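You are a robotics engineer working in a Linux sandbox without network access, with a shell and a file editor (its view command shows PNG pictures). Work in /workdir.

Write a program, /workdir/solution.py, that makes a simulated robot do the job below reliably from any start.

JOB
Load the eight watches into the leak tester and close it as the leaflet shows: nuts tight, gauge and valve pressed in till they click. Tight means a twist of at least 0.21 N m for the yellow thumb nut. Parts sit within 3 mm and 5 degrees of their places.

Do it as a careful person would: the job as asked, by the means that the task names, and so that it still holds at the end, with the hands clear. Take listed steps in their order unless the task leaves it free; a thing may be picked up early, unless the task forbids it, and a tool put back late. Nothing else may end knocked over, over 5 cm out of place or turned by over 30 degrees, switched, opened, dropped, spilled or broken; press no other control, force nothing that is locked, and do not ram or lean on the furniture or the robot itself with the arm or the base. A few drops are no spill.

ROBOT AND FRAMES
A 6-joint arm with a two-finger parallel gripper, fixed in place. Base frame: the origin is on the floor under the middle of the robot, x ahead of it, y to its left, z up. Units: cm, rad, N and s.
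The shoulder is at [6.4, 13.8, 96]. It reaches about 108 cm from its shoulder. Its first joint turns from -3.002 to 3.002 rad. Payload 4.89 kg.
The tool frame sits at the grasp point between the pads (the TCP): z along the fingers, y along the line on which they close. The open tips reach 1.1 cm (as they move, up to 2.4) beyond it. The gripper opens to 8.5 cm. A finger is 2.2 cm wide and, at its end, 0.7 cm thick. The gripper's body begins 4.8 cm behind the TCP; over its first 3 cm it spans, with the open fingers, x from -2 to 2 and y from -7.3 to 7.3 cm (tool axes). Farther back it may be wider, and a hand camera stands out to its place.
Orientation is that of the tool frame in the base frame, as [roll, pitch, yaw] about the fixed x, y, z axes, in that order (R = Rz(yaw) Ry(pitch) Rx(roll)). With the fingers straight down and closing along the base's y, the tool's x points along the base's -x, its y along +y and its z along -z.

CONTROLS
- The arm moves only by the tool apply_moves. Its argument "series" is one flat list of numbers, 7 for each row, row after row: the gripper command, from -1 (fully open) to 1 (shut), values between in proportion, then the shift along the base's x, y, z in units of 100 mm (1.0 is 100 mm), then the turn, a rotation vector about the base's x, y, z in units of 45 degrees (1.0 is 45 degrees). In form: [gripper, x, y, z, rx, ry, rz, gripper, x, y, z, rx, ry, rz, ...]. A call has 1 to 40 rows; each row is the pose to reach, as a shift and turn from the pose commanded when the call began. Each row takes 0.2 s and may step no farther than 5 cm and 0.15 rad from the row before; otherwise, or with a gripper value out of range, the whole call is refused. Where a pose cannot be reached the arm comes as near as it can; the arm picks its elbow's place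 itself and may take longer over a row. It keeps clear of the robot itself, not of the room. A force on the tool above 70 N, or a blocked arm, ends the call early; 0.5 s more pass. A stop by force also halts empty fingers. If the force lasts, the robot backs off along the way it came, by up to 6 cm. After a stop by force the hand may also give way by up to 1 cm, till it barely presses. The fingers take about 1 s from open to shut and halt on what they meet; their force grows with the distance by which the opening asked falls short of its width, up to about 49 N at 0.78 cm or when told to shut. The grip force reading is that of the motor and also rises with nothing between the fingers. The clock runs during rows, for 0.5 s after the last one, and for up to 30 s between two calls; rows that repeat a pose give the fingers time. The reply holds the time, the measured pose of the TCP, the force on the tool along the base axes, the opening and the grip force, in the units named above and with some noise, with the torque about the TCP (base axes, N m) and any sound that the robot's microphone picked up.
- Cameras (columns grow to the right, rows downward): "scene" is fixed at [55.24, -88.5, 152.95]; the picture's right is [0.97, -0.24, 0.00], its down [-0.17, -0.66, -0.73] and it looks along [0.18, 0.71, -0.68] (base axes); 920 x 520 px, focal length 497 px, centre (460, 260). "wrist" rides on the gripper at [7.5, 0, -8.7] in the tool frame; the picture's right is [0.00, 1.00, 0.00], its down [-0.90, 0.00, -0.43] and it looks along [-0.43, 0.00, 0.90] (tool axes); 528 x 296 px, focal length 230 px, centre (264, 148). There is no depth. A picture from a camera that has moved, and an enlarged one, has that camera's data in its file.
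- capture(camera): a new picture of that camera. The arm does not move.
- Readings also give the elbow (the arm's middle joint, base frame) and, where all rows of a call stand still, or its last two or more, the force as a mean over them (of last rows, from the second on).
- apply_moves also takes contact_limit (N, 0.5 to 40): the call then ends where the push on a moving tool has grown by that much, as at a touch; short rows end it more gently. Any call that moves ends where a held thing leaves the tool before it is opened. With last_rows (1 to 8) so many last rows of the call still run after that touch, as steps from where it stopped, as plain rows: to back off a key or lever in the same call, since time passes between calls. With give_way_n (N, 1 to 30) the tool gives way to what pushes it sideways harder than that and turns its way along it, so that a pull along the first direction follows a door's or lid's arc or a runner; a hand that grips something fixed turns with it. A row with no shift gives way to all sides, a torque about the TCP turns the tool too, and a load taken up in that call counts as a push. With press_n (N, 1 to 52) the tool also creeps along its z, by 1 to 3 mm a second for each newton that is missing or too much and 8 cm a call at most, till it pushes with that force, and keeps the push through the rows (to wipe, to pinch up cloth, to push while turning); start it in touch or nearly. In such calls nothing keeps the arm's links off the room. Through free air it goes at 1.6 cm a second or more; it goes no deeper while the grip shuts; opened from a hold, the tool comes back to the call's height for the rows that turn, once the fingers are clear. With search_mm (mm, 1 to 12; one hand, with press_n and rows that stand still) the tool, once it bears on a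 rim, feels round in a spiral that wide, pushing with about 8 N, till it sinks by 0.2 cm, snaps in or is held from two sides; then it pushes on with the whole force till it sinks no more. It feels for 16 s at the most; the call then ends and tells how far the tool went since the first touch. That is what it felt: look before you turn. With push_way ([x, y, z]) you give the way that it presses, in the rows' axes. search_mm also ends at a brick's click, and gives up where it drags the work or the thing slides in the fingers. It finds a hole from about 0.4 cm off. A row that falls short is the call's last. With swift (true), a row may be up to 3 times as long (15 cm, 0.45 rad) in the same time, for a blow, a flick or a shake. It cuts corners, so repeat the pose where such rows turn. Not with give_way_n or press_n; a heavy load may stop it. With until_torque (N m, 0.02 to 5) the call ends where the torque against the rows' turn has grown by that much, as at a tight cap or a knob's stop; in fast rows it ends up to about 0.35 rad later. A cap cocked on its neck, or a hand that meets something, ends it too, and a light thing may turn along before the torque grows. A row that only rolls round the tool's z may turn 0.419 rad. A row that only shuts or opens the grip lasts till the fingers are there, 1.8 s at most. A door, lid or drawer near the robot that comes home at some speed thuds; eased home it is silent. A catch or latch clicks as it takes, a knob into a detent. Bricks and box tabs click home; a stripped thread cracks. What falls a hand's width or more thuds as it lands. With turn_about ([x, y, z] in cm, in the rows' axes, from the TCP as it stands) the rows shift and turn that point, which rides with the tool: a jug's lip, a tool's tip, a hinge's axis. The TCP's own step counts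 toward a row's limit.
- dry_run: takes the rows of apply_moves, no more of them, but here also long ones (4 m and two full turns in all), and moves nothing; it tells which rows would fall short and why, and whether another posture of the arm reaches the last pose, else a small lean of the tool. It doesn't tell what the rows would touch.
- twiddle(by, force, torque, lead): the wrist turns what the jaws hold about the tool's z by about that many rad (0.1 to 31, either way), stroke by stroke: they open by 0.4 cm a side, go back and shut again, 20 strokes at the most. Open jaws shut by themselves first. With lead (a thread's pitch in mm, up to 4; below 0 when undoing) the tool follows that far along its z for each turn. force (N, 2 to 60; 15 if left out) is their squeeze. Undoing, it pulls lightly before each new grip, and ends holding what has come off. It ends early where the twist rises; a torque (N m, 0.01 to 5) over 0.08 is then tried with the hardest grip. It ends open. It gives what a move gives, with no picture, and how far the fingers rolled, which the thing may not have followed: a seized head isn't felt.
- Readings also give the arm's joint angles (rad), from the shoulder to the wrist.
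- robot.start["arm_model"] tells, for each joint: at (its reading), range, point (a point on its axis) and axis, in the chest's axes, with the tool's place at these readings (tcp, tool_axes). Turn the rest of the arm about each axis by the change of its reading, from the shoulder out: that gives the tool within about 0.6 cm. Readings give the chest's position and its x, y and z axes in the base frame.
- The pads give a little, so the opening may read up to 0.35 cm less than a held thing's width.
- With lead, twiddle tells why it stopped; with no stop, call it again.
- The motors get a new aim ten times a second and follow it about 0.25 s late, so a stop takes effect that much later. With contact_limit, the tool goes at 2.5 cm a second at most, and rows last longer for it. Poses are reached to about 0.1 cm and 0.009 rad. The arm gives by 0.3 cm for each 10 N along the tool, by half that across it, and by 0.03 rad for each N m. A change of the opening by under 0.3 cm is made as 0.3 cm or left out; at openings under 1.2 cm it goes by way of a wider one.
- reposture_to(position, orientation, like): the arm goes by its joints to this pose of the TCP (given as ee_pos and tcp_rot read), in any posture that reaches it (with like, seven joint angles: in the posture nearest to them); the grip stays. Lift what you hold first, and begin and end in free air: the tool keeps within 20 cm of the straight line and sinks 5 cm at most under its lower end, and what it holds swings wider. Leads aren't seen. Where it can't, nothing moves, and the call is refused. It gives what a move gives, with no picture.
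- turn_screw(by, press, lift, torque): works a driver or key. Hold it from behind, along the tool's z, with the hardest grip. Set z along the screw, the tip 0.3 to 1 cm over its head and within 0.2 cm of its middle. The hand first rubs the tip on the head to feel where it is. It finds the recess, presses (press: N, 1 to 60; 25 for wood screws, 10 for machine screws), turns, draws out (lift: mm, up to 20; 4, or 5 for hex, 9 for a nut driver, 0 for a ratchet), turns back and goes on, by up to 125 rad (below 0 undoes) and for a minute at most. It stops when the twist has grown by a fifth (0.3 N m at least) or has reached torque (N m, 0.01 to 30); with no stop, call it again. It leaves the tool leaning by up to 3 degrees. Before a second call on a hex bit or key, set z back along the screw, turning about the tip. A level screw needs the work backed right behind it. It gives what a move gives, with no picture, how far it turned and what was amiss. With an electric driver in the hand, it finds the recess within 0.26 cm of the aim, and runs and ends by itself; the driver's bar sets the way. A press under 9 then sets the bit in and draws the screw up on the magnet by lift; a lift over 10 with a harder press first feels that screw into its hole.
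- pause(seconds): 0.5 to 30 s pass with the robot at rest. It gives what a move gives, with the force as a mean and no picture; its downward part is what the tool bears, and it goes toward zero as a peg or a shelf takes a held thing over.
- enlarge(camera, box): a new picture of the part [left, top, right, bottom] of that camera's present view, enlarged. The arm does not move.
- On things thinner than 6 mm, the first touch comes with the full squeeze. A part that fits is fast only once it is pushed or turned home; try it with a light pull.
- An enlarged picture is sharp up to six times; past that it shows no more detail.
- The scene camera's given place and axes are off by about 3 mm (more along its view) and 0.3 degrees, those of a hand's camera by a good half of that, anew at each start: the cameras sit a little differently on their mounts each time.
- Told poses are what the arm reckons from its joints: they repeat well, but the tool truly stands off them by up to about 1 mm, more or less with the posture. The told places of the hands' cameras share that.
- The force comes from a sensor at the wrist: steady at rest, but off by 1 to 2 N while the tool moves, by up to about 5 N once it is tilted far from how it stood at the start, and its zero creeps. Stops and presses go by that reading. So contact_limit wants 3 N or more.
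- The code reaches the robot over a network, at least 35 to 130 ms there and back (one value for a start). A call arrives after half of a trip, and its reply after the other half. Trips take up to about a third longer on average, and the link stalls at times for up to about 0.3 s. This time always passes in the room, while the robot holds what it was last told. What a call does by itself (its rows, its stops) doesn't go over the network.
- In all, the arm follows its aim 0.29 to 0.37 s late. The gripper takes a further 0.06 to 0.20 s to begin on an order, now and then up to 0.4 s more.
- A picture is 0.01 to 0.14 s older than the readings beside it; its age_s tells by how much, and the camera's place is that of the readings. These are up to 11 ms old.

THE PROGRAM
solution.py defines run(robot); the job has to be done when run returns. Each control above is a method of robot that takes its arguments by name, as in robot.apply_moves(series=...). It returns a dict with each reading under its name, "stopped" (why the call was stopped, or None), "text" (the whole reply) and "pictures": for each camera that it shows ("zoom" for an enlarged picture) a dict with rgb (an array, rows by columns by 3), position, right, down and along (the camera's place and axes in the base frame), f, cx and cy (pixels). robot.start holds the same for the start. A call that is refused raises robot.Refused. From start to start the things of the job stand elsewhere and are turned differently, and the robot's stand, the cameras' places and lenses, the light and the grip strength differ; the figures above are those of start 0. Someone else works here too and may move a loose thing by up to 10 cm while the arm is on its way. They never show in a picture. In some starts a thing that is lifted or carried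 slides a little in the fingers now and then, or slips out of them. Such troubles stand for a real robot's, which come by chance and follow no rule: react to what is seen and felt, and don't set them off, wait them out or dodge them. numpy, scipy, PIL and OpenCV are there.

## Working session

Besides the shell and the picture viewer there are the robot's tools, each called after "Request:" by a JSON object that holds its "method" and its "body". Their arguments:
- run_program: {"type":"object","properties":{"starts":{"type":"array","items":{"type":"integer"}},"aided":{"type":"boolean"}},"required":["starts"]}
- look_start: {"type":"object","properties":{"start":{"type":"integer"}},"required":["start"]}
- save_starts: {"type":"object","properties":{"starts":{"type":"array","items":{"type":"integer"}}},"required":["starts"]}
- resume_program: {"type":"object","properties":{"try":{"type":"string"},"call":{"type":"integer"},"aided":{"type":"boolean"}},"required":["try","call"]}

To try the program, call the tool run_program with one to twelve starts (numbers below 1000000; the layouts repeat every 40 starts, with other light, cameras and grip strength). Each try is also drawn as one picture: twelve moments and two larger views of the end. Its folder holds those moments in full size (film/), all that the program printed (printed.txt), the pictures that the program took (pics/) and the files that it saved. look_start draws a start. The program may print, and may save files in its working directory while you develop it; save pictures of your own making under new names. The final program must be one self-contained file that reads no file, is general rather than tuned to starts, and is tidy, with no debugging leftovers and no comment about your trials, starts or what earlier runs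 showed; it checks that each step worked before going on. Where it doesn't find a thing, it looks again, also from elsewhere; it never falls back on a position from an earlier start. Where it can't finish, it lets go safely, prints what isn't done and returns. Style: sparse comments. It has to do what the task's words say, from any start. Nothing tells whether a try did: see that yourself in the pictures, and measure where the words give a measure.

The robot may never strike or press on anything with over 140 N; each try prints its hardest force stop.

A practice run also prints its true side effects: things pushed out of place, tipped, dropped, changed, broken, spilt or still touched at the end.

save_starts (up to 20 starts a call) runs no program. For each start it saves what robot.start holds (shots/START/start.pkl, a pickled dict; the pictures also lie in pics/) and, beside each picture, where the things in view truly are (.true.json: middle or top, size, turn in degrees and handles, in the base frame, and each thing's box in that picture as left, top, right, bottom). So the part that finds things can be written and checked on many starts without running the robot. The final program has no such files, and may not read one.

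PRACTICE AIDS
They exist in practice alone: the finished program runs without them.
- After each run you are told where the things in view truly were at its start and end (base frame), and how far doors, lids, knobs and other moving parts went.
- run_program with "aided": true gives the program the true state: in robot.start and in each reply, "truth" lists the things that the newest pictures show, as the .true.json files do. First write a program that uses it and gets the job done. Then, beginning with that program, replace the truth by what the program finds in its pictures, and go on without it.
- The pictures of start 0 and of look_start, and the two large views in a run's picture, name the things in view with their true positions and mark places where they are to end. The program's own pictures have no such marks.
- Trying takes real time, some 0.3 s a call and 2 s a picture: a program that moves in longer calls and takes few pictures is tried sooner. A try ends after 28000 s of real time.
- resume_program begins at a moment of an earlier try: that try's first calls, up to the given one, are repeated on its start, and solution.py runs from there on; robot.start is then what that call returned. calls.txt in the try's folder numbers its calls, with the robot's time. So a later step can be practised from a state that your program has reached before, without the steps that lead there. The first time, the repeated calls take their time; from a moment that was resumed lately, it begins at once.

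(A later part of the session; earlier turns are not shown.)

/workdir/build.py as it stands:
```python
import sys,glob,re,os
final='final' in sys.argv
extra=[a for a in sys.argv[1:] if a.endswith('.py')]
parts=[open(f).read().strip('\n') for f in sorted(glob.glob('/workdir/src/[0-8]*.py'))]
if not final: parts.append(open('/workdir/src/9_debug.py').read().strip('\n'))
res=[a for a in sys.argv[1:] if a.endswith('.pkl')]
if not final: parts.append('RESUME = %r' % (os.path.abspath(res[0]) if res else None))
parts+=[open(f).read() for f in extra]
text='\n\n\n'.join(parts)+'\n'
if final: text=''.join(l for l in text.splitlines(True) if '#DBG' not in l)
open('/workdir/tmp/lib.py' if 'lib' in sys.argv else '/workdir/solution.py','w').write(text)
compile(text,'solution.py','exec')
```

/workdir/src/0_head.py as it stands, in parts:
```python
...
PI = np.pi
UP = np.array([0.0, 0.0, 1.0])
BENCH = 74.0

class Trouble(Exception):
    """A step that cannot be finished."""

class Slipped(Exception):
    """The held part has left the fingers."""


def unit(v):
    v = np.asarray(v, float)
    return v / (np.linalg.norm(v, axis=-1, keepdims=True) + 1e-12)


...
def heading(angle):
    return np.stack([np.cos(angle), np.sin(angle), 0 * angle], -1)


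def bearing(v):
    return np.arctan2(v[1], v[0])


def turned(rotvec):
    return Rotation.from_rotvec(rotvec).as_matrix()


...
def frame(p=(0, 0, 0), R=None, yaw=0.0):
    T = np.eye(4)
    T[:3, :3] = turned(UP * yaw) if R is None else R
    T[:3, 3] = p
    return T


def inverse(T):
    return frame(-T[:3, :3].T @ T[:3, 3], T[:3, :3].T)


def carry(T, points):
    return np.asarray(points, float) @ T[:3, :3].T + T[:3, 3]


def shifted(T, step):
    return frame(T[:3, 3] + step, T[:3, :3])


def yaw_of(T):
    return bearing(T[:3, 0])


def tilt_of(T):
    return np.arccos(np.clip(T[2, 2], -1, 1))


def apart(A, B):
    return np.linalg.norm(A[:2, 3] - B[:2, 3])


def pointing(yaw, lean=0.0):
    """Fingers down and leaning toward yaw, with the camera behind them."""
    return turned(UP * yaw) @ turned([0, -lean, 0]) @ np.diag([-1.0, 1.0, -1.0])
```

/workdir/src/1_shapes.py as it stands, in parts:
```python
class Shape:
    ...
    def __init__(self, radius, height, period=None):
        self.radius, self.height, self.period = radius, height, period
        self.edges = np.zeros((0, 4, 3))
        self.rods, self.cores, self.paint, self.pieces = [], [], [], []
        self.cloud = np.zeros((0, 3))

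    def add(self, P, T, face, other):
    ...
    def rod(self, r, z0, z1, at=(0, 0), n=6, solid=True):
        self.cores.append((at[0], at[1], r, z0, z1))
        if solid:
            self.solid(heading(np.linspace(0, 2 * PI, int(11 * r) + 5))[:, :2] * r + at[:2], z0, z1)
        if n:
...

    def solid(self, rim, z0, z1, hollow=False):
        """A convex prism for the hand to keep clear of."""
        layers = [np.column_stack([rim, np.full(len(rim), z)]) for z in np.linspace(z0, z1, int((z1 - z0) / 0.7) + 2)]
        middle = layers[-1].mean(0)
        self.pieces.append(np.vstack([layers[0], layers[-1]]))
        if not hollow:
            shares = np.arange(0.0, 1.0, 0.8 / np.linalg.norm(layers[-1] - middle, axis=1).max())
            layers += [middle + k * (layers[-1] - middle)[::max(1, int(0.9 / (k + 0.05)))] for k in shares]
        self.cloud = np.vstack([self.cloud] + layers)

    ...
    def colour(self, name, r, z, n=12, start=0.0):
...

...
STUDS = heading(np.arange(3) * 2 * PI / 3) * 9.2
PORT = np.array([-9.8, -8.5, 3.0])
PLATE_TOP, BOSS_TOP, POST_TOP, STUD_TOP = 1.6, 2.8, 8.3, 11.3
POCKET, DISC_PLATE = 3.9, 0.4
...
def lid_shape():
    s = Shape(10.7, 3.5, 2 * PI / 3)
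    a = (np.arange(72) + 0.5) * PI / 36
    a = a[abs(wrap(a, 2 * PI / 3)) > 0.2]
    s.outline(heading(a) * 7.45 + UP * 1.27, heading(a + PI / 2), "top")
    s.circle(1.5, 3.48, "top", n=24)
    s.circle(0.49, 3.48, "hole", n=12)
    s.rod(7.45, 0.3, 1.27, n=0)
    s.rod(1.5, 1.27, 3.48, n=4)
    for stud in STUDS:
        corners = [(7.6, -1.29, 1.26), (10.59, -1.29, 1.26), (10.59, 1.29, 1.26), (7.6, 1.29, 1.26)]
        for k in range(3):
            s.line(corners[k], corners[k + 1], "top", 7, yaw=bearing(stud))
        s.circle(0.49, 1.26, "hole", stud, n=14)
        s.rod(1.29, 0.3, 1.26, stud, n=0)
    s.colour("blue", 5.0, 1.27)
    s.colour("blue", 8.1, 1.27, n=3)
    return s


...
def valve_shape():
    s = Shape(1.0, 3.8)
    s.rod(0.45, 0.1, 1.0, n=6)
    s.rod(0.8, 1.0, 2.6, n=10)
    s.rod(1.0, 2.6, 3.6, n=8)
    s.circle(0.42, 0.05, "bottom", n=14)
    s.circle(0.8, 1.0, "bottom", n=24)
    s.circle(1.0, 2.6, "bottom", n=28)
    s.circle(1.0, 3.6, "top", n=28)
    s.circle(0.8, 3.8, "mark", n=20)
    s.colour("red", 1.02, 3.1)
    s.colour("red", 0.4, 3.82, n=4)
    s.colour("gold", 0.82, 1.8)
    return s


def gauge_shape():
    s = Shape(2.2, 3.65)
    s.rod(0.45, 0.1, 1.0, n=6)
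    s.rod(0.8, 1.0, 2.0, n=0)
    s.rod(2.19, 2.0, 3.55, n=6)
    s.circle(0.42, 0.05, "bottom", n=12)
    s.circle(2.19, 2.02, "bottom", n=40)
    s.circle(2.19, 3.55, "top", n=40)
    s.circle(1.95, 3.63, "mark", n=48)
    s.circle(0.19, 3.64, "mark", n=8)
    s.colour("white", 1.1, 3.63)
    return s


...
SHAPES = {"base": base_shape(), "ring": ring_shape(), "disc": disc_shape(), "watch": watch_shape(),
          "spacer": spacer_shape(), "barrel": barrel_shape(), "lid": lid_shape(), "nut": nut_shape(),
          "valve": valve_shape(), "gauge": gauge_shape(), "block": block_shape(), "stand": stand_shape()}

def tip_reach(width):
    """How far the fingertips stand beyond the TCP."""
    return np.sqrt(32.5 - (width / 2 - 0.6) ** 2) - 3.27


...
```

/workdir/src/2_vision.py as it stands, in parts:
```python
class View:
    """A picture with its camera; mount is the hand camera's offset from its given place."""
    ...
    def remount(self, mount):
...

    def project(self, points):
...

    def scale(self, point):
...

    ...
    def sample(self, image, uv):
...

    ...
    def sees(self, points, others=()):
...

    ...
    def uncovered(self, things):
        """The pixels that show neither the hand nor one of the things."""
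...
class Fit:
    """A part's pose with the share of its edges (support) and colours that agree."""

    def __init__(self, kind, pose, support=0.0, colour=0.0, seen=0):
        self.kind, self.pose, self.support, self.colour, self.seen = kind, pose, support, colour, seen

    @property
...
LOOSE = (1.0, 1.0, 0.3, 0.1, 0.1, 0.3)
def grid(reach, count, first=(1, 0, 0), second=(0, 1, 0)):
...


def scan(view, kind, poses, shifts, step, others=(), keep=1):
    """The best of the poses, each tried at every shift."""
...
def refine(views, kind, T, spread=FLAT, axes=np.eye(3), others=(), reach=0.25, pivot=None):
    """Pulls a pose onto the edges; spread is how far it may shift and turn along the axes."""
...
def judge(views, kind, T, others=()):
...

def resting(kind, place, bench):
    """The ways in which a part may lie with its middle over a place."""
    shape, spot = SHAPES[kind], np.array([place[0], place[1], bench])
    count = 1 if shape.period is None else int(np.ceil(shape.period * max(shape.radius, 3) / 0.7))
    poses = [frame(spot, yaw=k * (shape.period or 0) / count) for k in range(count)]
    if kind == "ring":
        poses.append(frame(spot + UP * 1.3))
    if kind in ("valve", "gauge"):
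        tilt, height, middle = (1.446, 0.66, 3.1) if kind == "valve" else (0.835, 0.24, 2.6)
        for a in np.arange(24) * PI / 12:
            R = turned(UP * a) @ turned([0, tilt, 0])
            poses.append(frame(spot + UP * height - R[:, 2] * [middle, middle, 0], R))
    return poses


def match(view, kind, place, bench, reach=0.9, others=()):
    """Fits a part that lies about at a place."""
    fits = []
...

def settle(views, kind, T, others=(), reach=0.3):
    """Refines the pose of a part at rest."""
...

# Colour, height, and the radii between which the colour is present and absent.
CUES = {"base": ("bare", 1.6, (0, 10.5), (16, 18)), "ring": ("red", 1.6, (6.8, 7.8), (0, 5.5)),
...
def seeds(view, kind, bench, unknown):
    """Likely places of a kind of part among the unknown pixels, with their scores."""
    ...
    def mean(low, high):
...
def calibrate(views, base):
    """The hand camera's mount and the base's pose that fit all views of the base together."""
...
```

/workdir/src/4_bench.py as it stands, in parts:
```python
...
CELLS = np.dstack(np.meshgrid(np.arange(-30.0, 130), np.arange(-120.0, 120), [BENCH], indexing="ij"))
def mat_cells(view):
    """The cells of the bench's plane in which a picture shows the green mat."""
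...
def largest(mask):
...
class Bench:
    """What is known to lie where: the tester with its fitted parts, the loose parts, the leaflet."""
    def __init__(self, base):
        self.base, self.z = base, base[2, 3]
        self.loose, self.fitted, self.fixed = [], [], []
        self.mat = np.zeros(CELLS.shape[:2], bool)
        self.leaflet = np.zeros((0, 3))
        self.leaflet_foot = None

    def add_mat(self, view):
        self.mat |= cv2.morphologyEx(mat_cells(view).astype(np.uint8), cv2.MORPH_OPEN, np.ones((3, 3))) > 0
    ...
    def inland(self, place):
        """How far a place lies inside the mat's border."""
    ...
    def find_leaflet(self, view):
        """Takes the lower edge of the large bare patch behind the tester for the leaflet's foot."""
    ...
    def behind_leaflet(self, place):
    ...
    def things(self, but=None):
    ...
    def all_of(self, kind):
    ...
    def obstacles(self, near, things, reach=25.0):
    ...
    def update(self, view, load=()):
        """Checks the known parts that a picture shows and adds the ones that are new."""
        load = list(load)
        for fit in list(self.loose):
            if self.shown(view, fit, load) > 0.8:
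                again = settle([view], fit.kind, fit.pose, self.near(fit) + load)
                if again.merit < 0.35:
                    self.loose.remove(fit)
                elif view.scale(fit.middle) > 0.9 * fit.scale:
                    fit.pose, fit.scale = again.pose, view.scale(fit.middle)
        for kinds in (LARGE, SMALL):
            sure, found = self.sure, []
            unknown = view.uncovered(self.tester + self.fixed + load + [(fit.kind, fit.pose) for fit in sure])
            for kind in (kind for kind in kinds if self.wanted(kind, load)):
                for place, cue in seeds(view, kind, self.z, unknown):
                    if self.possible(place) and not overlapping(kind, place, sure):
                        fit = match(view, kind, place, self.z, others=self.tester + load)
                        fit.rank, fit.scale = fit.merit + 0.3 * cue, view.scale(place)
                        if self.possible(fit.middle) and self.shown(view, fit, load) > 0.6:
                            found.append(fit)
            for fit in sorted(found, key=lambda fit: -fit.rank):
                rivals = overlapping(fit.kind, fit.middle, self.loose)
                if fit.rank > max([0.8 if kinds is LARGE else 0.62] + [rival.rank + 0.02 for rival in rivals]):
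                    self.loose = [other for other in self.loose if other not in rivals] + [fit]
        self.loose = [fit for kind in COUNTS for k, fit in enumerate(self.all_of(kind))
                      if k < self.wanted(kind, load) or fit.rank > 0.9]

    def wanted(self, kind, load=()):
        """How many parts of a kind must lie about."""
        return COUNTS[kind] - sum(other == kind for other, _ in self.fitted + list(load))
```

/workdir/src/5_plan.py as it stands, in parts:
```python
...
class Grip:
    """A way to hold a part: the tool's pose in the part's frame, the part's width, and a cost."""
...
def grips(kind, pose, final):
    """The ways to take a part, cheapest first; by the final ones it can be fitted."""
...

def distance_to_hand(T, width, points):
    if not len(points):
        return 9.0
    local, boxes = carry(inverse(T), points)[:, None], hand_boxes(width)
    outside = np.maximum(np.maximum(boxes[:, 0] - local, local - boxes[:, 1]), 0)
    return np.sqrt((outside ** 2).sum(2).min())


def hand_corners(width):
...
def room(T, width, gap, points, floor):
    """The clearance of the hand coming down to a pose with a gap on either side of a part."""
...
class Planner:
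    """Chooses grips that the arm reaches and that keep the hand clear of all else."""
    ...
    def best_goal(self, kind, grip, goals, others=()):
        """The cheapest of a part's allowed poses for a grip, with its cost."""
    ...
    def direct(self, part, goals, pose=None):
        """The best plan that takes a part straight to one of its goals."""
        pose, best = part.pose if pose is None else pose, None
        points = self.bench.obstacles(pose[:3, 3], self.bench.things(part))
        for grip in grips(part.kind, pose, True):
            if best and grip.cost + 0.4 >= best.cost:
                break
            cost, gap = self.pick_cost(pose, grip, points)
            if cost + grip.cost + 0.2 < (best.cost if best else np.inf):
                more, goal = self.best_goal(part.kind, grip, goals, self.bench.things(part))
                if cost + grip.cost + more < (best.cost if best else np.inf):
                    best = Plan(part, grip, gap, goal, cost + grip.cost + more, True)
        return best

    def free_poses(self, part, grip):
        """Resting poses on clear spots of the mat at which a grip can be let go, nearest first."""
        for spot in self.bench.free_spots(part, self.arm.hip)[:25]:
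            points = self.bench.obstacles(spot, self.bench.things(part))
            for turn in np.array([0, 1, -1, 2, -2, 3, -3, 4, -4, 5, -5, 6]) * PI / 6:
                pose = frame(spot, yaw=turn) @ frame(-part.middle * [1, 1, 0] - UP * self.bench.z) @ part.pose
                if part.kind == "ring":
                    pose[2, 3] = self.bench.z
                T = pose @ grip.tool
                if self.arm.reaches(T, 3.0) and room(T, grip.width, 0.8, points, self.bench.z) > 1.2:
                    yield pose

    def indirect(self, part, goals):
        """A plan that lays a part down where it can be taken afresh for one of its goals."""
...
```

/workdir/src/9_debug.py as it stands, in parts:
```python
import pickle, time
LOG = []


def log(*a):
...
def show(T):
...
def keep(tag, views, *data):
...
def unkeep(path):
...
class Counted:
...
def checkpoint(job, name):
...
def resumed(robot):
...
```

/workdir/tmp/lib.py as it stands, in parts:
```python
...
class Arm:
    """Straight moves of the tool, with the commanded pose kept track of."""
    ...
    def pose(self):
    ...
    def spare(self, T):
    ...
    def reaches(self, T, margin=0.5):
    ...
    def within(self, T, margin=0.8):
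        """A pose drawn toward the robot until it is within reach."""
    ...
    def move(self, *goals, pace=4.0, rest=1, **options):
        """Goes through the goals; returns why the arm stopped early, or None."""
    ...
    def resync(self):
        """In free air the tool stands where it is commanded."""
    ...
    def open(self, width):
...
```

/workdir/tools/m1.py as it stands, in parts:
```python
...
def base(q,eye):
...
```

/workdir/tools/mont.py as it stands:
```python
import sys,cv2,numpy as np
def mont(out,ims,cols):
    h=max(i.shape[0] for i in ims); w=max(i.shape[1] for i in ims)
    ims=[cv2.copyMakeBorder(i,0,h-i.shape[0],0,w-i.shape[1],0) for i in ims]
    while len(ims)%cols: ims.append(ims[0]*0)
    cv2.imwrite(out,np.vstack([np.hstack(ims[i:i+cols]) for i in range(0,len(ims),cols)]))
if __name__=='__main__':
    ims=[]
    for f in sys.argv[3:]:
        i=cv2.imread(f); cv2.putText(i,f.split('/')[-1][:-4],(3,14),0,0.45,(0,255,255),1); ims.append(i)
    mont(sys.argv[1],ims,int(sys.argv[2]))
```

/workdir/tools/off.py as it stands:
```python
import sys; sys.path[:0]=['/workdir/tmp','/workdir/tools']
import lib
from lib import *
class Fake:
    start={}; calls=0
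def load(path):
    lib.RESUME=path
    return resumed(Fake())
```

View /workdir/tmp/a.png

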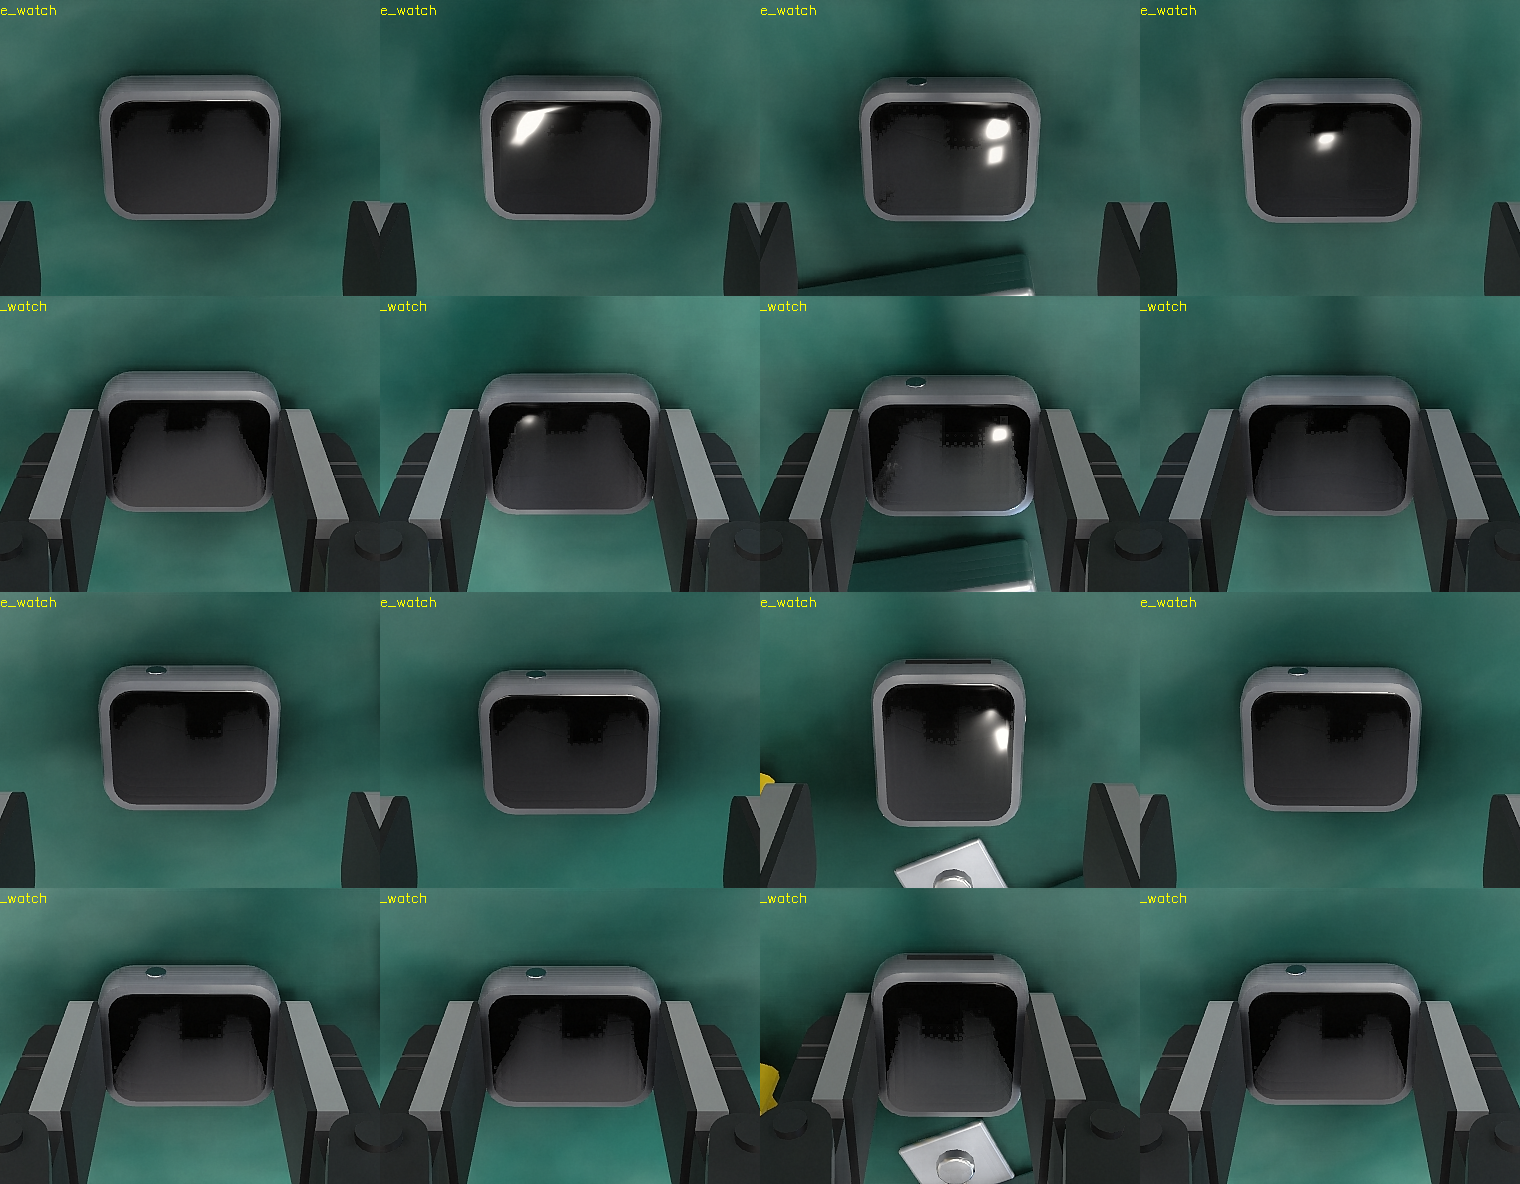

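```bash
cd /workdir; cat > src/6_hand.py <<'E'
CRUISE = 13.3


class Load:
    """A held part: its pose in the tool frame and how it looked when it was taken."""

    def __init__(self, kind, pose, width, bias, support):
        self.kind, self.pose, self.width, self.bias, self.support = kind, pose, width, bias, support

    @property
    def grip(self):
        return Grip(inverse(self.pose), self.width, 0.0)


class Hand:
    """The gripper with its camera: looks, travels, takes, presses and lets go."""

    def __init__(self, robot):
        self.robot, self.arm = robot, Arm(robot)
        self.optics = View(robot.start["pictures"]["wrist"])
        self.lens = inverse(self.arm.pose) @ self.optics.given
        self.mount, self.gain = np.eye(4), 1.0
        self.bench, self.held = None, None

    def look(self, point=None, span=0.0):
        """A picture, enlarged so that it shows a span on all sides of a point."""
        if point is None:
            picture = self.robot.capture(camera="wrist")["pictures"]["wrist"]
        else:
            q, size = carry(inverse(self.arm.pose @ self.lens @ self.mount), point), self.optics.size
            half = np.clip(span * self.optics.f / q[2] / size[1], 1 / 12, 0.49) * size
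            middle = np.clip(q[:2] / q[2] * self.optics.f + self.optics.centre, half, size - half)
            box = [float(v) for v in (*(middle - half), *(middle + half))]
            picture = self.robot.enlarge(camera="wrist", box=box)["pictures"]["zoom"]
        return View(picture, self.mount, self.gain, self.arm.pose, self.arm.width)

    def views_of(self, kind, T, held=False):
        """Close pictures of a part. A held part rides with the camera, so they are tied to the tool."""
        shape = SHAPES[kind]
        views = [self.look(carry(T, UP * shape.height / 2), shape.radius + 1.3)]
        for spot in carry(T, STUDS + UP * 1.4) if kind == "lid" else carry(T, [UP * 1.7]) if kind == "disc" else []:
            if views[0].sees(spot[None], [(kind, T)])[0]:
                views.append(self.look(spot, 2.2))
        for view in views if held else []:
            view.given = self.arm.pose @ self.lens
            view.remount(self.mount)
        return views

    def facing(self, point, distance, yaw, lean=0.0):
        """A tool pose from which the camera has a point in clear view."""
        for more in np.arange(0.0, 0.7, 0.1):
            R = turned(heading(bearing(point - self.arm.hip) - PI / 2) * more) @ pointing(yaw, lean)
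            T = frame(point - R @ (self.lens[:3, 3] + distance * unit([-0.24, 0, 0.97])), R)
            if self.arm.spare(T) > 1.0:
                break
        return self.arm.within(T, 1.0)

    def face(self, point, distance, yaw, lean=0.0):
        for farther in (0, 8, 16, 24):
            T = self.raised(self.facing(point, distance + farther, yaw, lean))
            if self.leaflet_gap([T]) > 5.0:
                break
        self.travel(self.arm.within(T))

    @property
    def load(self):
        """The held part where it is now."""
        return [(self.held.kind, self.arm.pose @ self.held.pose)] if self.held else []

    def body(self):
        """Points of the hand and its load, in the tool frame."""
        points = [hand_corners(self.arm.width), hand_corners(1.0)[:8]]
        if self.held:
            points.append(carry(self.held.pose, SHAPES[self.held.kind].hull))
        return np.vstack(points)

    def raised(self, T):
        lack = self.bench.z + CRUISE - carry(T, self.body())[:, 2].min()
        return shifted(T, UP * max(lack, 0.0))

    def leaflet_gap(self, poses):
        if not len(self.bench.leaflet):
            return np.inf
        body = self.body()
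        return cKDTree(self.bench.leaflet).query(np.vstack([carry(T, body) for T in poses]))[0].min()

    def go(self, *goals, **options):
        stopped = self.arm.move(*goals, **options)
        if self.held and (self.arm.width < max(self.held.width - 0.6, 0.2) or "left" in (stopped or "")):
            raise Slipped
        return stopped

    def travel(self, goal):
        """Goes up, across above everything on the bench, and down to a goal."""
        arm = self.arm
        start, end = self.raised(arm.aim), self.raised(goal)
        for pull in (0.0, 6.0, 12.0, 20.0):
            ends = [shifted(T, -pull * heading(bearing(T[:3, 3] - arm.hip))) for T in (start, end)]
            way = [arm.within(self.raised(T), 0.5) for T in [ends[0]] + arm.steps(*ends, 3.8)]
            if self.leaflet_gap(way) > min(3.0, self.leaflet_gap([start, end]) - 0.1):
                break
        first, last = (shifted(T, UP * min(4.0, high[2, 3] - T[2, 3])) for T, high in ((arm.aim, start), (goal, end)))
        path = [arm.aim, first, arm.within(start, 0.5), *way, arm.within(end, 0.5), last, goal]
        path = [b for a, b in zip(path, path[1:]) if np.linalg.norm(a - b) > 0.01]
        if path and self.go(*path, rest=2):
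            raise Setback("the arm was stopped on its way")
        arm.resync()

    def withdraw(self):
        self.travel(self.arm.within(self.raised(self.arm.aim), 0.5))

    def close_on(self, part, grip):
        """Shuts the fingers and measures how the part sits between them; False if it is not there."""
        self.arm.open(0.0)
        log("closed", self.arm.width, self.arm.state["grasp_force"])  #DBG
        if not max(grip.width - 0.5, 0.2) < self.arm.width < grip.width + 0.3:
            return False
        tool, near = self.arm.pose, self.bench.near(part)
        views = self.views_of(part.kind, part.pose, True)
        fit = max((settle(views, part.kind, part.pose, near, reach) for reach in (0.1, 0.3)), key=lambda fit: fit.support)
        free = refine(views, part.kind, fit.pose, LOOSE, others=near, reach=0.08)
        log("gripped", fit, "free", show(inverse(fit.pose) @ free.pose), "in tool", show(inverse(tool) @ fit.pose @ grip.tool))  #DBG
        keep("grip", views, part.kind, fit.pose)  #DBG
        self.held = Load(part.kind, inverse(tool) @ fit.pose, self.arm.width, inverse(free.pose) @ fit.pose, fit.support)
        if part.kind == "watch" and crown_side(views[0], fit.pose) < 0:
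            self.held.pose, self.held.bias = self.held.pose @ HALF_TURN, HALF_TURN @ self.held.bias @ HALF_TURN
        self.bench.loose.remove(part)
        return True

    def has_slid(self):
        """Measures the load again and tells whether it has moved in the fingers."""
        held, tool = self.held, self.arm.pose
        was, axes = tool @ held.pose, tool[:3, :3]
        views = self.views_of(held.kind, was, True)
        fits = [refine(views, held.kind, was, LOOSE, reach=reach) for reach in (0.08, 0.3)]
        if max(fit.support for fit in fits) < 0.9 * held.support:
            pads = carry(tool, UP * (tip_reach(held.width) - 0.5))
            swings = [about(pads, axes[:, 1] * angle) @ was for angle in np.arange(-8, 9) * 0.06]
            for T in scan(views[0], held.kind, swings, grid(1.2, 17, axes[:, 0], axes[:, 2]), 0.15, keep=4):
                fits.append(refine(views, held.kind, T, LOOSE, reach=0.2))
        best, same = max(fits, key=lambda fit: fit.support), judge(views, held.kind, was)
        now = best.pose @ held.bias
        slid = best.support > same.support + 0.04 and displacement(held.kind, was, now) > 0.1
        log("in hand", best, "same %.2f of %.2f" % (same.support, held.support), "change", show(inverse(was) @ now), "SLID" if slid else "")  #DBG
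        keep("hand", views, held.kind, was)  #DBG
        if slid:
            held.pose = inverse(tool) @ now
        return slid

    def holding_at(self, goal, height=0.0):
        """The tool pose that has the load at a height over its goal."""
        return shifted(goal, UP * height) @ inverse(self.held.pose)

    def height_over(self, goal):
        return self.load[0][1][2, 3] - goal[2, 3]

    def lower(self, goal, start, force=6.0):
        """Brings the load down onto its goal till it touches; returns the height that is left."""
        self.go(self.holding_at(goal, start))
        self.arm.resync()
        self.go(self.holding_at(goal, -0.6), pace=0.4, contact_limit=force, rest=0)
        log("lowered", show(inverse(goal) @ self.load[0][1]), self.arm.state["force"])  #DBG
        return self.height_over(goal)

    def press(self, force, rows=8, **options):
        """Pushes the load straight down, then eases off; returns what the robot told of it."""
        told = ""
        for push, rest, more in ((force, rows, options), (2.0, 5, {})):
            self.go(self.arm.aim, rest=rest, press_n=push, push_way=[0.0, 0.0, -1.0], **more)
            self.arm.aim = self.arm.pose
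            told += self.arm.state["text"]
        return told

    def let_go(self, gap=0.3):
        width, self.held = self.held.width, None
        self.arm.open(width + 0.2 + 2 * gap)
E
cat > src/7_job.py <<'E'
LID_SEAT, THREAD_START, NUT_SEAT = 8.6, 10.66, 9.9
PITCH, TIGHT = 1.25, 0.32
# The height at which a part has arrived when it touches, if not nearly none.
ARRIVED = {"ring": 1.25, "valve": 0.8, "gauge": 0.6, "lid": 0.17, "watch": 0.2}


class Seat:
    """A kind of part, the poses in which it may end, and the height at which it meets its guide."""

    def __init__(self, kind, goals, entry):
        self.kind, self.goals, self.entry = kind, goals, entry


class Job:
    def __init__(self, robot):
        self.robot, self.hand = robot, Hand(robot)
        self.arm, self.bench, self.planner = self.hand.arm, None, None
        self.done = []

    def find_tester(self):
        hand, scene = self.hand, View(self.robot.start["pictures"]["scene"])
        mat = largest(mat_cells(scene))
        centre = np.median(CELLS[mat], axis=0) if mat.sum() > 500 else np.array([80.0, 0.0, BENCH])
        ahead = bearing(centre - self.arm.hip)
        for inward, aside in ((12, 0), (4, 25), (4, -25), (22, 0), (12, 50), (12, -50)):
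            point = centre - inward * heading(ahead) + aside * heading(ahead + PI / 2)
            self.arm.move(hand.facing(point, 52, bearing(point - self.arm.hip), 0.1))
            view = hand.look()
            fits = [match(view, "base", place, BENCH, 2.0) for place, _ in seeds(view, "base", BENCH, view.uncovered([]))]
            best = max((fit for fit in fits if fit.seen > 200), key=lambda fit: fit.support, default=None)
            log("base", best)  #DBG
            if best and best.support > 0.6:
                plate = carry(best.pose, heading(np.arange(24) * PI / 12) * 8 + UP * PLATE_TOP)
                grey = np.median(view.sample(view.rgb, view.project(plate)), axis=0)
                hand.gain, hand.bench = grey.mean() / grey, Bench(best.pose)
                self.bench, self.planner = hand.bench, Planner(self.arm, hand.bench)
                self.bench.add_mat(scene)
                return
        raise Trouble("the tester was not found")

    def survey(self):
        """Finds the leaflet, gauges the hand's camera on the tester, and maps the loose parts."""
        hand, bench, yaw = self.hand, self.bench, yaw_of(self.bench.base)
        for ahead in (14, 24):
            if bench.leaflet_foot is None:
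                hand.face(carry(bench.base, (ahead, 0, 0)), 56, yaw, 0.15)
                view = hand.look()
                bench.add_mat(view)
                bench.find_leaflet(view)
        views = []
        for turn, lean in ((-1.5, 0.0), (-0.8, 0.5), (0.0, 0.0), (0.8, 0.5), (1.5, 0.0), (2.4, -0.45)):
            hand.face(carry(bench.base, UP * 2), 27, yaw + turn, lean)
            views.append(hand.look())
        hand.mount, bench.base = calibrate(views, bench.base)
        bench.z = bench.base[2, 3]
        keep("calib", views, "base", bench.base)  #DBG
        for spot in ((-13, 36), (8, 36), (8, -3), (-13, -3), (-13, -43), (8, -43)):
            self.scout(carry(bench.base, (*spot, 0)), 48, yaw)
        log("map", show(bench.base), *["\n   %s r%.2f" % (fit, fit.rank) for fit in sorted(bench.loose, key=lambda f: f.kind)])  #DBG

    def scout(self, point, distance, yaw):
        self.hand.face(point, distance, yaw, 0.05)
        view = self.hand.look(point, 0.32 * distance)
        self.bench.add_mat(view)
        self.bench.update(view)
        keep("scout", [view], "base", self.bench.base)  #DBG

    def search(self, kind):
        """Looks over the mat from nearer by and from several sides till one more such part is known."""
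        bench, known = self.bench, len(self.bench.all_of(kind))
        log("SEARCH", kind)  #DBG
        for turn, start in ((0.0, 0.0), (1.5, 9.0), (-1.5, 4.0)):
            spots = carry(bench.base, [(x + start, y + 2 * start, 0) for x in range(-36, 37, 18) for y in range(-96, 97, 24)])
            spots = [p for p in spots if bench.inland(p) > -2 and not bench.behind_leaflet(p) and np.linalg.norm((p - self.arm.hip)[:2]) < 112]
            for spot in sorted(spots, key=lambda p: np.linalg.norm(p - bench.last_seen.get(kind, bench.base[:3, 3]))):
                self.scout(spot, 36, yaw_of(bench.base) + turn)
                if len(bench.all_of(kind)) > known:
                    return True
        return False

    def choose(self, seat):
        """The next pick toward filling a seat: straight in, by way of a free spot, or to make room."""
        bench, planner = self.bench, self.planner
        while True:
            parts = bench.all_of(seat.kind)
            plans = [plan for plan in (planner.direct(part, seat.goals) for part in parts) if plan]
            if plans:
                return min(plans, key=lambda plan: plan.cost - 2 * plan.part.rank)
            moves = [(part, seat.goals) for part in parts]
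            moves += [(other, None) for part in parts for other in bench.neighbours(part)]
            plan = next(filter(None, (planner.indirect(*move) for move in moves)), None)
            if plan:
                return plan
            if len(parts) >= bench.wanted(seat.kind) or not self.search(seat.kind):
                raise Trouble("no %s could be found or reached" % seat.kind)

    def take(self, plan):
        """Picks a part up; returns False if things are not as planned."""
        hand, arm, bench, part, grip = self.hand, self.arm, self.bench, plan.part, plan.grip
        planned = part.pose
        hand.travel(arm.within(hand.raised(part.pose @ grip.tool)))
        arm.open(grip.width + 2 * plan.gap)
        view = hand.look()
        keep("wide", [view], part.kind, part.pose)  #DBG
        bench.add_mat(view)
        bench.update(view)
        if part in bench.loose and (part.rank < 1.0 or part.kind in ("valve", "gauge")):
            bench.examine(part, hand.look(part.middle, SHAPES[part.kind].radius + 2.5))
        if part not in bench.loose or displacement(part.kind, planned, part.pose) > 1.0:
            log("not as planned", part, part in bench.loose)  #DBG
            return False
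        points = bench.obstacles(part.middle, bench.things(part))
        if room(part.pose @ grip.tool, grip.width, plan.gap, points, bench.z) < 0.1:
            return False
        if hand.go(shifted(part.pose @ grip.tool, UP * 3.5), contact_limit=6.0):
            return False
        views = hand.views_of(part.kind, part.pose)
        fit = settle(views, part.kind, part.pose, bench.near(part))
        log("close", fit, "planned", show(planned))  #DBG
        keep("close", views, part.kind, fit.pose)  #DBG
        if fit.merit < 0.4:
            bench.forget(part)
            return False
        part.pose = fit.pose
        pick = part.pose @ grip.tool
        hand.go(shifted(pick, UP * 3.0), rest=0)
        if hand.go(pick, pace=0.5, contact_limit=5.0):
            if arm.pose[2, 3] > pick[2, 3] + 0.25:
                return False
            hand.go(shifted(arm.aim, UP * 0.12))
        if not hand.close_on(part, grip):
            arm.open(grip.width + 2 * plan.gap)
            return False
        if part.kind == "ring" and not bench.fixed and part.pose[2, 3] > bench.z + 0.6:
            bench.fixed.append(("stand", frame([*part.pose[:2, 3], bench.z])))
        return True

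    def lay_down(self, goal=None):
        """Sets the load on a free spot of the mat."""
        hand, bench, kind = self.hand, self.bench, self.hand.held.kind
        for _ in range(4):
            if goal is None:
                goal = next(self.planner.free_poses(Fit(*hand.load[0]), hand.held.grip), None)
            if goal is None:
                break
            hand.travel(self.arm.within(hand.raised(hand.holding_at(goal))))
            bench.update(hand.look(), hand.load)
            part = Fit(kind, goal, rank=1.2)
            if self.planner.clear_for(part, hand.held.grip):
                hand.travel(hand.holding_at(goal, 2.5))
                hand.has_slid()
                if hand.lower(goal, 2.0, 4.0) < 0.4:
                    hand.let_go(0.5)
                    bench.loose.append(part)
                    hand.withdraw()
                    return
                bench.fixed.append(("block", goal))
            goal = None
        raise Trouble("there was no room to set the %s down" % kind)

    def install(self, seat):
        """Gets a part into a seat, starting afresh whenever something goes amiss."""
        hand = self.hand
        for _ in range(12):
            try:
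                if hand.held:
                    self.lay_down()
                plan = self.choose(seat)
                log("\nplan", plan.part, "final" if plan.final else "RELAY", "tool", show(plan.part.pose @ plan.grip.tool), "cost %.2f" % plan.cost, plan.gap, "goal", show(plan.goal))  #DBG
                if not self.take(plan):
                    continue
                if not plan.final:
                    self.lay_down(plan.goal)
                    continue
                goal = self.insert(seat)
                if goal is not None and self.confirm(seat.kind, goal):
                    return goal
            except Slipped:
                self.recover()
            except Setback as setback:
                log("SETBACK", setback)  #DBG
        raise Trouble("the %s could not be fitted" % seat.kind)

    def recover(self):
        """Looks for a part that has slipped out of the fingers."""
        hand, (kind, T) = self.hand, self.hand.load[0]
        log("SLIPPED", kind, show(T), self.arm.state["text"])  #DBG
        hand.held, self.bench.last_seen[kind] = None, T[:3, 3]
        hand.withdraw()
        self.arm.open(8.5)
        self.scout(np.array([*T[:2, 3], self.bench.z]), 36, bearing(T[:3, 3] - self.arm.hip))

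    def insert(self, seat):
        """Brings the load into its seat and lets go; returns its pose there, or None if it is still held."""
        hand, kind = self.hand, seat.kind
        for attempt in range(5):
            goal = self.planner.best_goal(kind, hand.held.grip, seat.goals, self.bench.things())[1]
            if goal is None:
                return None
            aimed = self.planner.leaned(goal, hand.held.grip)
            hand.travel(hand.holding_at(aimed, seat.entry + 0.8))
            if hand.has_slid():
                continue
            arrived = ARRIVED.get(kind, 0.25)
            left = hand.lower(aimed, seat.entry + 0.4)
            if left > arrived and (attempt or kind == "lid"):
                told = hand.press(10.0, search_mm=3.0)
                left = hand.height_over(aimed)
                log("FELT", left, show(inverse(aimed) @ hand.load[0][1]))  #DBG
            if left <= arrived and self.fasten(kind, aimed):
                if hand.held:
                    hand.let_go()
                hand.withdraw()
                return goal
            log("STUCK", kind, left)  #DBG
            hand.go(hand.holding_at(aimed, seat.entry + 0.8), pace=1.0)
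        return None

    def fasten(self, kind, goal):
        """What a part needs once it touches its seat."""
        hand = self.hand
        if kind == "barrel":
            for _ in range(5):
                if apart(hand.load[0][1], goal) > 0.045:
                    hand.lower(goal, 0.4)
        if kind == "nut":
            hand.held = None
            self.turn_nut(33.0, 0.06)
        if kind in ("valve", "gauge"):
            return any("snap" in hand.press(force, 15) for force in (30.0, 52.0, 52.0))
        return True

    def turn_nut(self, angle, torque):
        """Screws the nut between the fingers down; tells whether the torque was reached."""
        if FAST: self.arm.open(3.9); return True  #DBG
        reached = False
        while angle > 0.5 and not reached:
            state = self.robot.twiddle(by=min(angle, 17.0), force=15.0, torque=torque, lead=PITCH)
            log("twiddle", state["ee_pos"], state["fingers rolled"], state["stopped"], extra(state))  #DBG
            self.arm.state = state
            self.arm.aim = self.arm.pose
            reached = "twist" in (state["stopped"] or "")
            angle -= max(abs(state["fingers rolled"]), 3.0)
            if state["stopped"]:
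                break
        self.arm.open(3.9)
        return reached

    def confirm(self, kind, goal):
        """Checks in a picture that a part sits in its place."""
        hand, bench = self.hand, self.bench
        seated = shifted(goal, UP * (NUT_SEAT + 0.1 - THREAD_START)) if kind == "nut" else goal
        if FAST: seated = goal  #DBG
        views = hand.views_of(kind, seated)
        fit = placed(views, kind, seated, bench.tester)
        log("placed", fit, show(inverse(seated) @ fit.pose))  #DBG
        keep("placed", views, kind, seated)  #DBG
        bench.fitted.append((kind, settle(views, kind, goal, bench.tester, 0.1).pose if kind == "disc" else seated))
        return True

    def around(self, z, count, spot=(0, 0)):
        """The poses at a spot of the tester, turned in equal steps."""
        return [self.bench.base @ frame((spot[0], spot[1], z), yaw=k * 2 * PI / count) for k in range(count)]

    def fit_part(self, kind, z, top, count=24, spot=(0, 0)):
        return self.install(Seat(kind, self.around(z, count, spot), top - z))

    def load_watches(self):
        disc = [T for kind, T in self.bench.fitted if kind == "disc"][-1]
        pockets = [disc @ frame(heading(a) * POCKET + UP * DISC_PLATE, yaw=a) for a in np.arange(4) * PI / 2]
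        while pockets:
            goal = self.install(Seat("watch", pockets, 0.5))
            pockets = [pocket for pocket in pockets if pocket is not goal]

    def fit_nuts(self):
        """Runs all nuts down before any is tightened, so that the lid stays level."""
        for stud in STUDS:
            self.fit_part("nut", THREAD_START, STUD_TOP, 14, stud)
        for stud in STUDS[::-1]:
            grip = grips("nut", np.eye(4), True)[0]
            goal = self.planner.best_goal("nut", grip, self.around(NUT_SEAT + 0.1, 14, stud), [("base", self.bench.base)])[1]
            pick = self.planner.leaned(goal, grip) @ grip.tool
            self.hand.travel(shifted(pick, UP * 2.8))
            if FAST: continue  #DBG
            self.hand.go(pick, pace=0.5, contact_limit=5.0)
            if not self.turn_nut(34.0, TIGHT):
                raise Trouble("a nut did not get tight")
            self.hand.withdraw()

    def steps(self):
        return [("ring", lambda: self.fit_part("ring", PLATE_TOP, BOSS_TOP + 0.2)),
                ("lower disc", lambda: self.fit_part("disc", BOSS_TOP, POST_TOP, 4)),
                ("lower watches", self.load_watches),
                ("lower spacer", lambda: self.fit_part("spacer", 4.4, POST_TOP)),
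                ("upper disc", lambda: self.fit_part("disc", 5.6, POST_TOP, 4)),
                ("upper watches", self.load_watches),
                ("upper spacer", lambda: self.fit_part("spacer", 7.2, POST_TOP)),
                ("barrel", lambda: self.fit_part("barrel", 2.1, STUD_TOP)),
                ("lid", lambda: self.fit_part("lid", LID_SEAT, STUD_TOP - 0.4, 3)),
                ("nuts", self.fit_nuts),
                ("valve", lambda: self.fit_part("valve", PORT[2] - 1.0, PORT[2], 24, PORT)),
                ("gauge", lambda: self.fit_part("gauge", LID_SEAT + 2.5, LID_SEAT + 3.5))]

    def finish(self):
        """Sets down whatever is still held and takes the hand clear."""
        if self.bench:
            if self.hand.held:
                self.lay_down()
            self.hand.withdraw()
            self.hand.go(self.arm.within(shifted(self.arm.aim, UP * 10)))


def run(robot):
    robot = Counted(robot)  #DBG
    job = Job(robot)
    job = resumed(robot) or job  #DBG
    try:
        if not job.bench:  #DBG
            job.find_tester()
            job.survey()
        for name, step in job.steps()[len(job.done):]:
            checkpoint(job, name)  #DBG
            step()
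            job.done.append(name)
    except Trouble as trouble:
        print("Stopped: %s. Not done: %s." % (trouble, ", ".join(name for name, _ in job.steps() if name not in job.done)))
    job.finish()
E
python3 - <<'E'
def sub(p,*pairs):
    p='/workdir/src/'+p; s=open(p).read()
    for a,b in pairs:
        assert a in s,(p,a)
        s=s.replace(a,b)
    open(p,'w').write(s)
sub('0_head.py',('class Slipped(Exception):','class Setback(Trouble):\n    """A mishap after which a step may be tried again."""\n\n\nclass Slipped(Trouble):'),
('def yaw_of','''def about(pivot, turn):
    """The motion that turns things about a point."""
    R = turned(turn)
    return frame(pivot - R @ pivot, R)


def yaw_of'''),('BENCH = 74.0','HALF_TURN = np.diag([-1.0, -1.0, 1.0, 1.0])\nBENCH = 74.0'))
sub('1_shapes.py',('        self.cloud = np.zeros((0, 3))\n','        self.cloud, self.hull = np.zeros((0, 3)), np.zeros((0, 3))\n'),
('        if not hollow:\n','        self.hull = np.vstack([self.hull, self.pieces[-1][::3]])\n        if not hollow:\n'),
('    s.colour("gold", 0.82, 1.8)\n',''),('s.colour("white", 1.1, 3.63)','s.colour("grey", 1.1, 3.63)'),
('s.rod(7.45, 0.3, 1.27, n=0)','s.rod(7.45, 0.5, 1.27, n=0)\n    s.rod(6.7, 0, 0.5, n=0)'),('s.rod(1.29, 0.3, 1.26','s.rod(1.29, 0.5, 1.26'),
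('def tip_reach','''def displacement(kind, A, B):
    """The farthest that a point of a part moves between two poses; a round part may spin freely."""
    shape = SHAPES[kind]
    if shape.period is None:
        ends = [np.zeros(3), UP * shape.height]
        return max(np.linalg.norm(carry(A, ends) - carry(B, ends), axis=1).max(), shape.radius * np.linalg.norm((A - B)[:3, 2]))
    return np.linalg.norm(carry(A, shape.hull) - carry(B, shape.hull), axis=1).max()


def tip_reach'''))
sub('2_vision.py',('''colour=0.0, seen=0):
        self.kind, self.pose, self.support, self.colour, self.seen = kind, pose, support, colour, seen
''','''colour=0.0, seen=0, rank=0.0):
        self.kind, self.pose, self.support, self.colour, self.seen = kind, pose, support, colour, seen
        self.rank, self.scale = rank, 0.0
'''),
('# Colour, height','''def placed(views, kind, goal, others):
    """The pose of a part that should be at its goal."""
    turns = np.arange(8) * PI / 28 if kind == "nut" else [0.0]
    starts = scan(views[0], kind, [goal @ frame(yaw=a) for a in turns], grid(0.8, 9, UP, 0 * UP), 0.15, others, keep=2)
    fits = [refine(views, kind, T, LOOSE, others=others, reach=reach) for T in [goal] + starts for reach in (0.1, 0.35)]
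    return max(fits, key=lambda fit: fit.support)


def crown_side(view, T):
    """1 if a watch has its crown on its +x side, else -1; the camera faces one of its long sides."""
    side = np.sign(carry(inverse(T), view.eye)[0])
    y, z = np.meshgrid(np.linspace(-1.05, 1.05, 43), np.linspace(0.4, 0.7, 7))
    patch = view.sample(view.rgb, view.project(carry(T, np.dstack([side * (1.65 + 0 * y), side * y, z]))))
    odd = np.linalg.norm(patch - np.median(patch, axis=1, keepdims=True), axis=2).mean(0)
    crown, plain = (odd[abs(y[0] - at) < 0.18].mean() for at in (0.68, -0.68))
    log("crown %.1f %.1f side %d" % (crown, plain, side))  #DBG
    return side if crown > 2 * plain + 5 else -side


# Colour, height'''))
sub('4_bench.py',('        self.leaflet_foot = None\n\n','        self.leaflet_foot, self.last_seen = None, {}\n\n'),
('                    self.loose.remove(fit)\n','                    self.forget(fit)\n'),
('    def wanted(','''    def forget(self, fit):
        log("forget", fit)  #DBG
        self.loose.remove(fit)
        self.last_seen[fit.kind] = fit.middle

    def examine(self, fit, view):
        """Settles from a close picture whether a doubtful part is there, and how it lies."""
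        near = self.near(fit)
        again, afresh = settle([view], fit.kind, fit.pose, near), match(view, fit.kind, fit.middle, self.z, others=near)
        best = afresh if afresh.merit > again.merit + 0.05 else again
        log("examine", again, afresh)  #DBG
        keep("examine", [view], fit.kind, best.pose)  #DBG
        if best.merit < 0.55:
            self.forget(fit)
        else:
            fit.pose, fit.rank, fit.scale = best.pose, max(fit.rank, best.merit + 0.3), view.scale(fit.middle)

    def neighbours(self, fit):
        """The loose parts that may be in the way of the hand, nearest first."""
        gaps = [(apart(other.pose, fit.pose) - SHAPES[other.kind].radius, other) for other in self.loose
                if other is not fit and other.kind != "block"]
        return [other for gap, other in sorted(gaps, key=lambda pair: pair[0]) if gap < 8.0]

    def wanted('''))
sub('5_plan.py',
('''            points = self.bench.obstacles(spot, self.bench.things(part))
            for turn in''','''            for turn in'''),
('''                pose = frame(spot, yaw=turn) @ frame(-part.middle * [1, 1, 0] - UP * self.bench.z) @ part.pose
                if part.kind == "ring":
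                    pose[2, 3] = self.bench.z
                T = pose @ grip.tool
                if self.arm.reaches(T, 3.0) and room(T, grip.width, 0.8, points, self.bench.z) > 1.2:
                    yield pose
''','''                pose = at_rest(part.kind, part.pose, spot, turn)
                if self.arm.reaches(pose @ grip.tool, 3.0) and self.clear_for(Fit(part.kind, pose), grip, part):
                    yield pose

    def clear_for(self, part, grip, but=None):
        """Whether a part and the hand that sets it down have room."""
        points = self.bench.obstacles(part.middle, self.bench.things(but))
        gaps = np.linalg.norm((points - part.middle)[:, :2], axis=1)
        return (gaps > SHAPES[part.kind].radius + 1.0).all() and room(part.pose @ grip.tool, grip.width, 0.8, points, self.bench.z) > 0.8

    def leaned(self, goal, grip):
        """A goal at the edge of the arm's reach, tipped just enough for the hand to get there."""
        axis = heading(bearing(goal[:3, 3] - self.arm.hip) - PI / 2)
        for lean in np.arange(0.0, 0.15, 0.005):
            T = about(goal[:3, 3], axis * lean) @ goal
            if self.arm.spare(shifted(T, UP * 1.5) @ grip.tool) > 0.4:
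                break
        return T
'''),
('''def distance_to_hand''','''def at_rest(kind, pose, spot, turn):
    """A part's pose when it is set down with its middle on a spot and turned."""
    if tilt_of(pose) > 0.4 and kind in LYING:
        return lying(kind, spot, bearing(pose[:3, 2]) + turn) @ frame(yaw=np.arctan2(pose[2, 1], -pose[2, 0]) * -1)
    return frame(spot, yaw=yaw_of(pose) + turn)


def distance_to_hand'''),
('''                more, goal = self.best_goal(part.kind, grip, goals, self.bench.things(part))
''','''                more, goal = self.best_goal(part.kind, grip, goals, self.bench.things(part))
'''))
sub('2_vision.py',('''        tilt, height, middle = (1.446, 0.66, 3.1) if kind == "valve" else (0.835, 0.24, 2.6)
        for a in np.arange(24) * PI / 12:
            R = turned(UP * a) @ turned([0, tilt, 0])
            poses.append(frame(spot + UP * height - R[:, 2] * [middle, middle, 0], R))
''','''        poses += [lying(kind, spot, a) for a in np.arange(24) * PI / 12]
'''),('if kind in ("valve", "gauge"):','if kind in LYING:'),
('def resting(','''# Tilt, height of the stem's tip, and the distance from there to the bulk, of parts on their side.
LYING = {"valve": (1.446, 0.66, 3.1), "gauge": (0.835, 0.24, 2.6)}


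def lying(kind, spot, yaw):
    tilt, height, middle = LYING[kind]
    R = turned(UP * yaw) @ turned([0, tilt, 0])
    return frame(spot + UP * height - R[:, 2] * [middle, middle, 0], R)


def resting('''))
sub('9_debug.py',('LOG = []','LOG = []\nFAST = False'))
s=open('/workdir/build.py').read()
s=s.replace("parts+=[open(f)","if 'fast' in sys.argv: parts.append('FAST = True')\nparts+=[open(f)"); open('/workdir/build.py','w').write(s)
E
python3 build.py lib; cd tmp; python3 - <<'E'
import sys,glob; sys.path.append('../tools')
from off import *
lib.log=print
T=lying('valve',np.array([1,2,74.]),0.7)@frame(yaw=0.4)
print(np.round(at_rest('valve',T,np.array([1,2,74.]),0)-T,3))
for f in sorted(glob.glob('../runs/011_start0/k*grip_watch.pkl')):
    v,k,T=unkeep(f); crown_side(v[0],T)
E
```

```text
[[ 0.502  0.074  0.     0.   ]
 [-0.596  0.062  0.    -0.   ]
 [ 0.    -0.773  0.     0.   ]
 [ 0.     0.     0.     0.   ]]
crown 1.7 1.5 side 1
crown 3.6 2.7 side 1
crown 51.1 10.0 side -1
crown 14.0 3.6 side 1
crown 75.0 1.6 side -1
crown 82.5 2.2 side 1
crown 72.8 1.8 side -1
crown 7.0 39.5 side -1
crown 93.5 1.4 side 1
```

```bash
cd /workdir; sed -i 's/-pose\[2, 0\]) \* -1)/-pose[2, 0]))/' src/5_plan.py; cd tmp; python3 - <<'E'
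import sys,glob; sys.path.append('../tools')
from off import *
from mont import mont
ims=[]
for f in sorted(glob.glob('../runs/011_start0/k*grip_watch.pkl')):
    v,k,T=unkeep(f); v=v[0]
    side=np.sign(carry(inverse(T),v.eye)[0])
    y,z=np.meshgrid(np.linspace(-1.5,1.5,301),np.linspace(0,1.1,111))
    p=v.sample(v.rgb,v.project(carry(T,np.dstack([side*(1.65+0*y),side*y,z]))))
    im=np.ascontiguousarray(np.clip(p*1.5,0,255).astype(np.uint8)[...,::-1]); im[40,:20]=255; im[70,:20]=255; im[:10,218]=255
    ims.append(im)
mont('a.png',ims,3)
E
```

```text
(no output)
```

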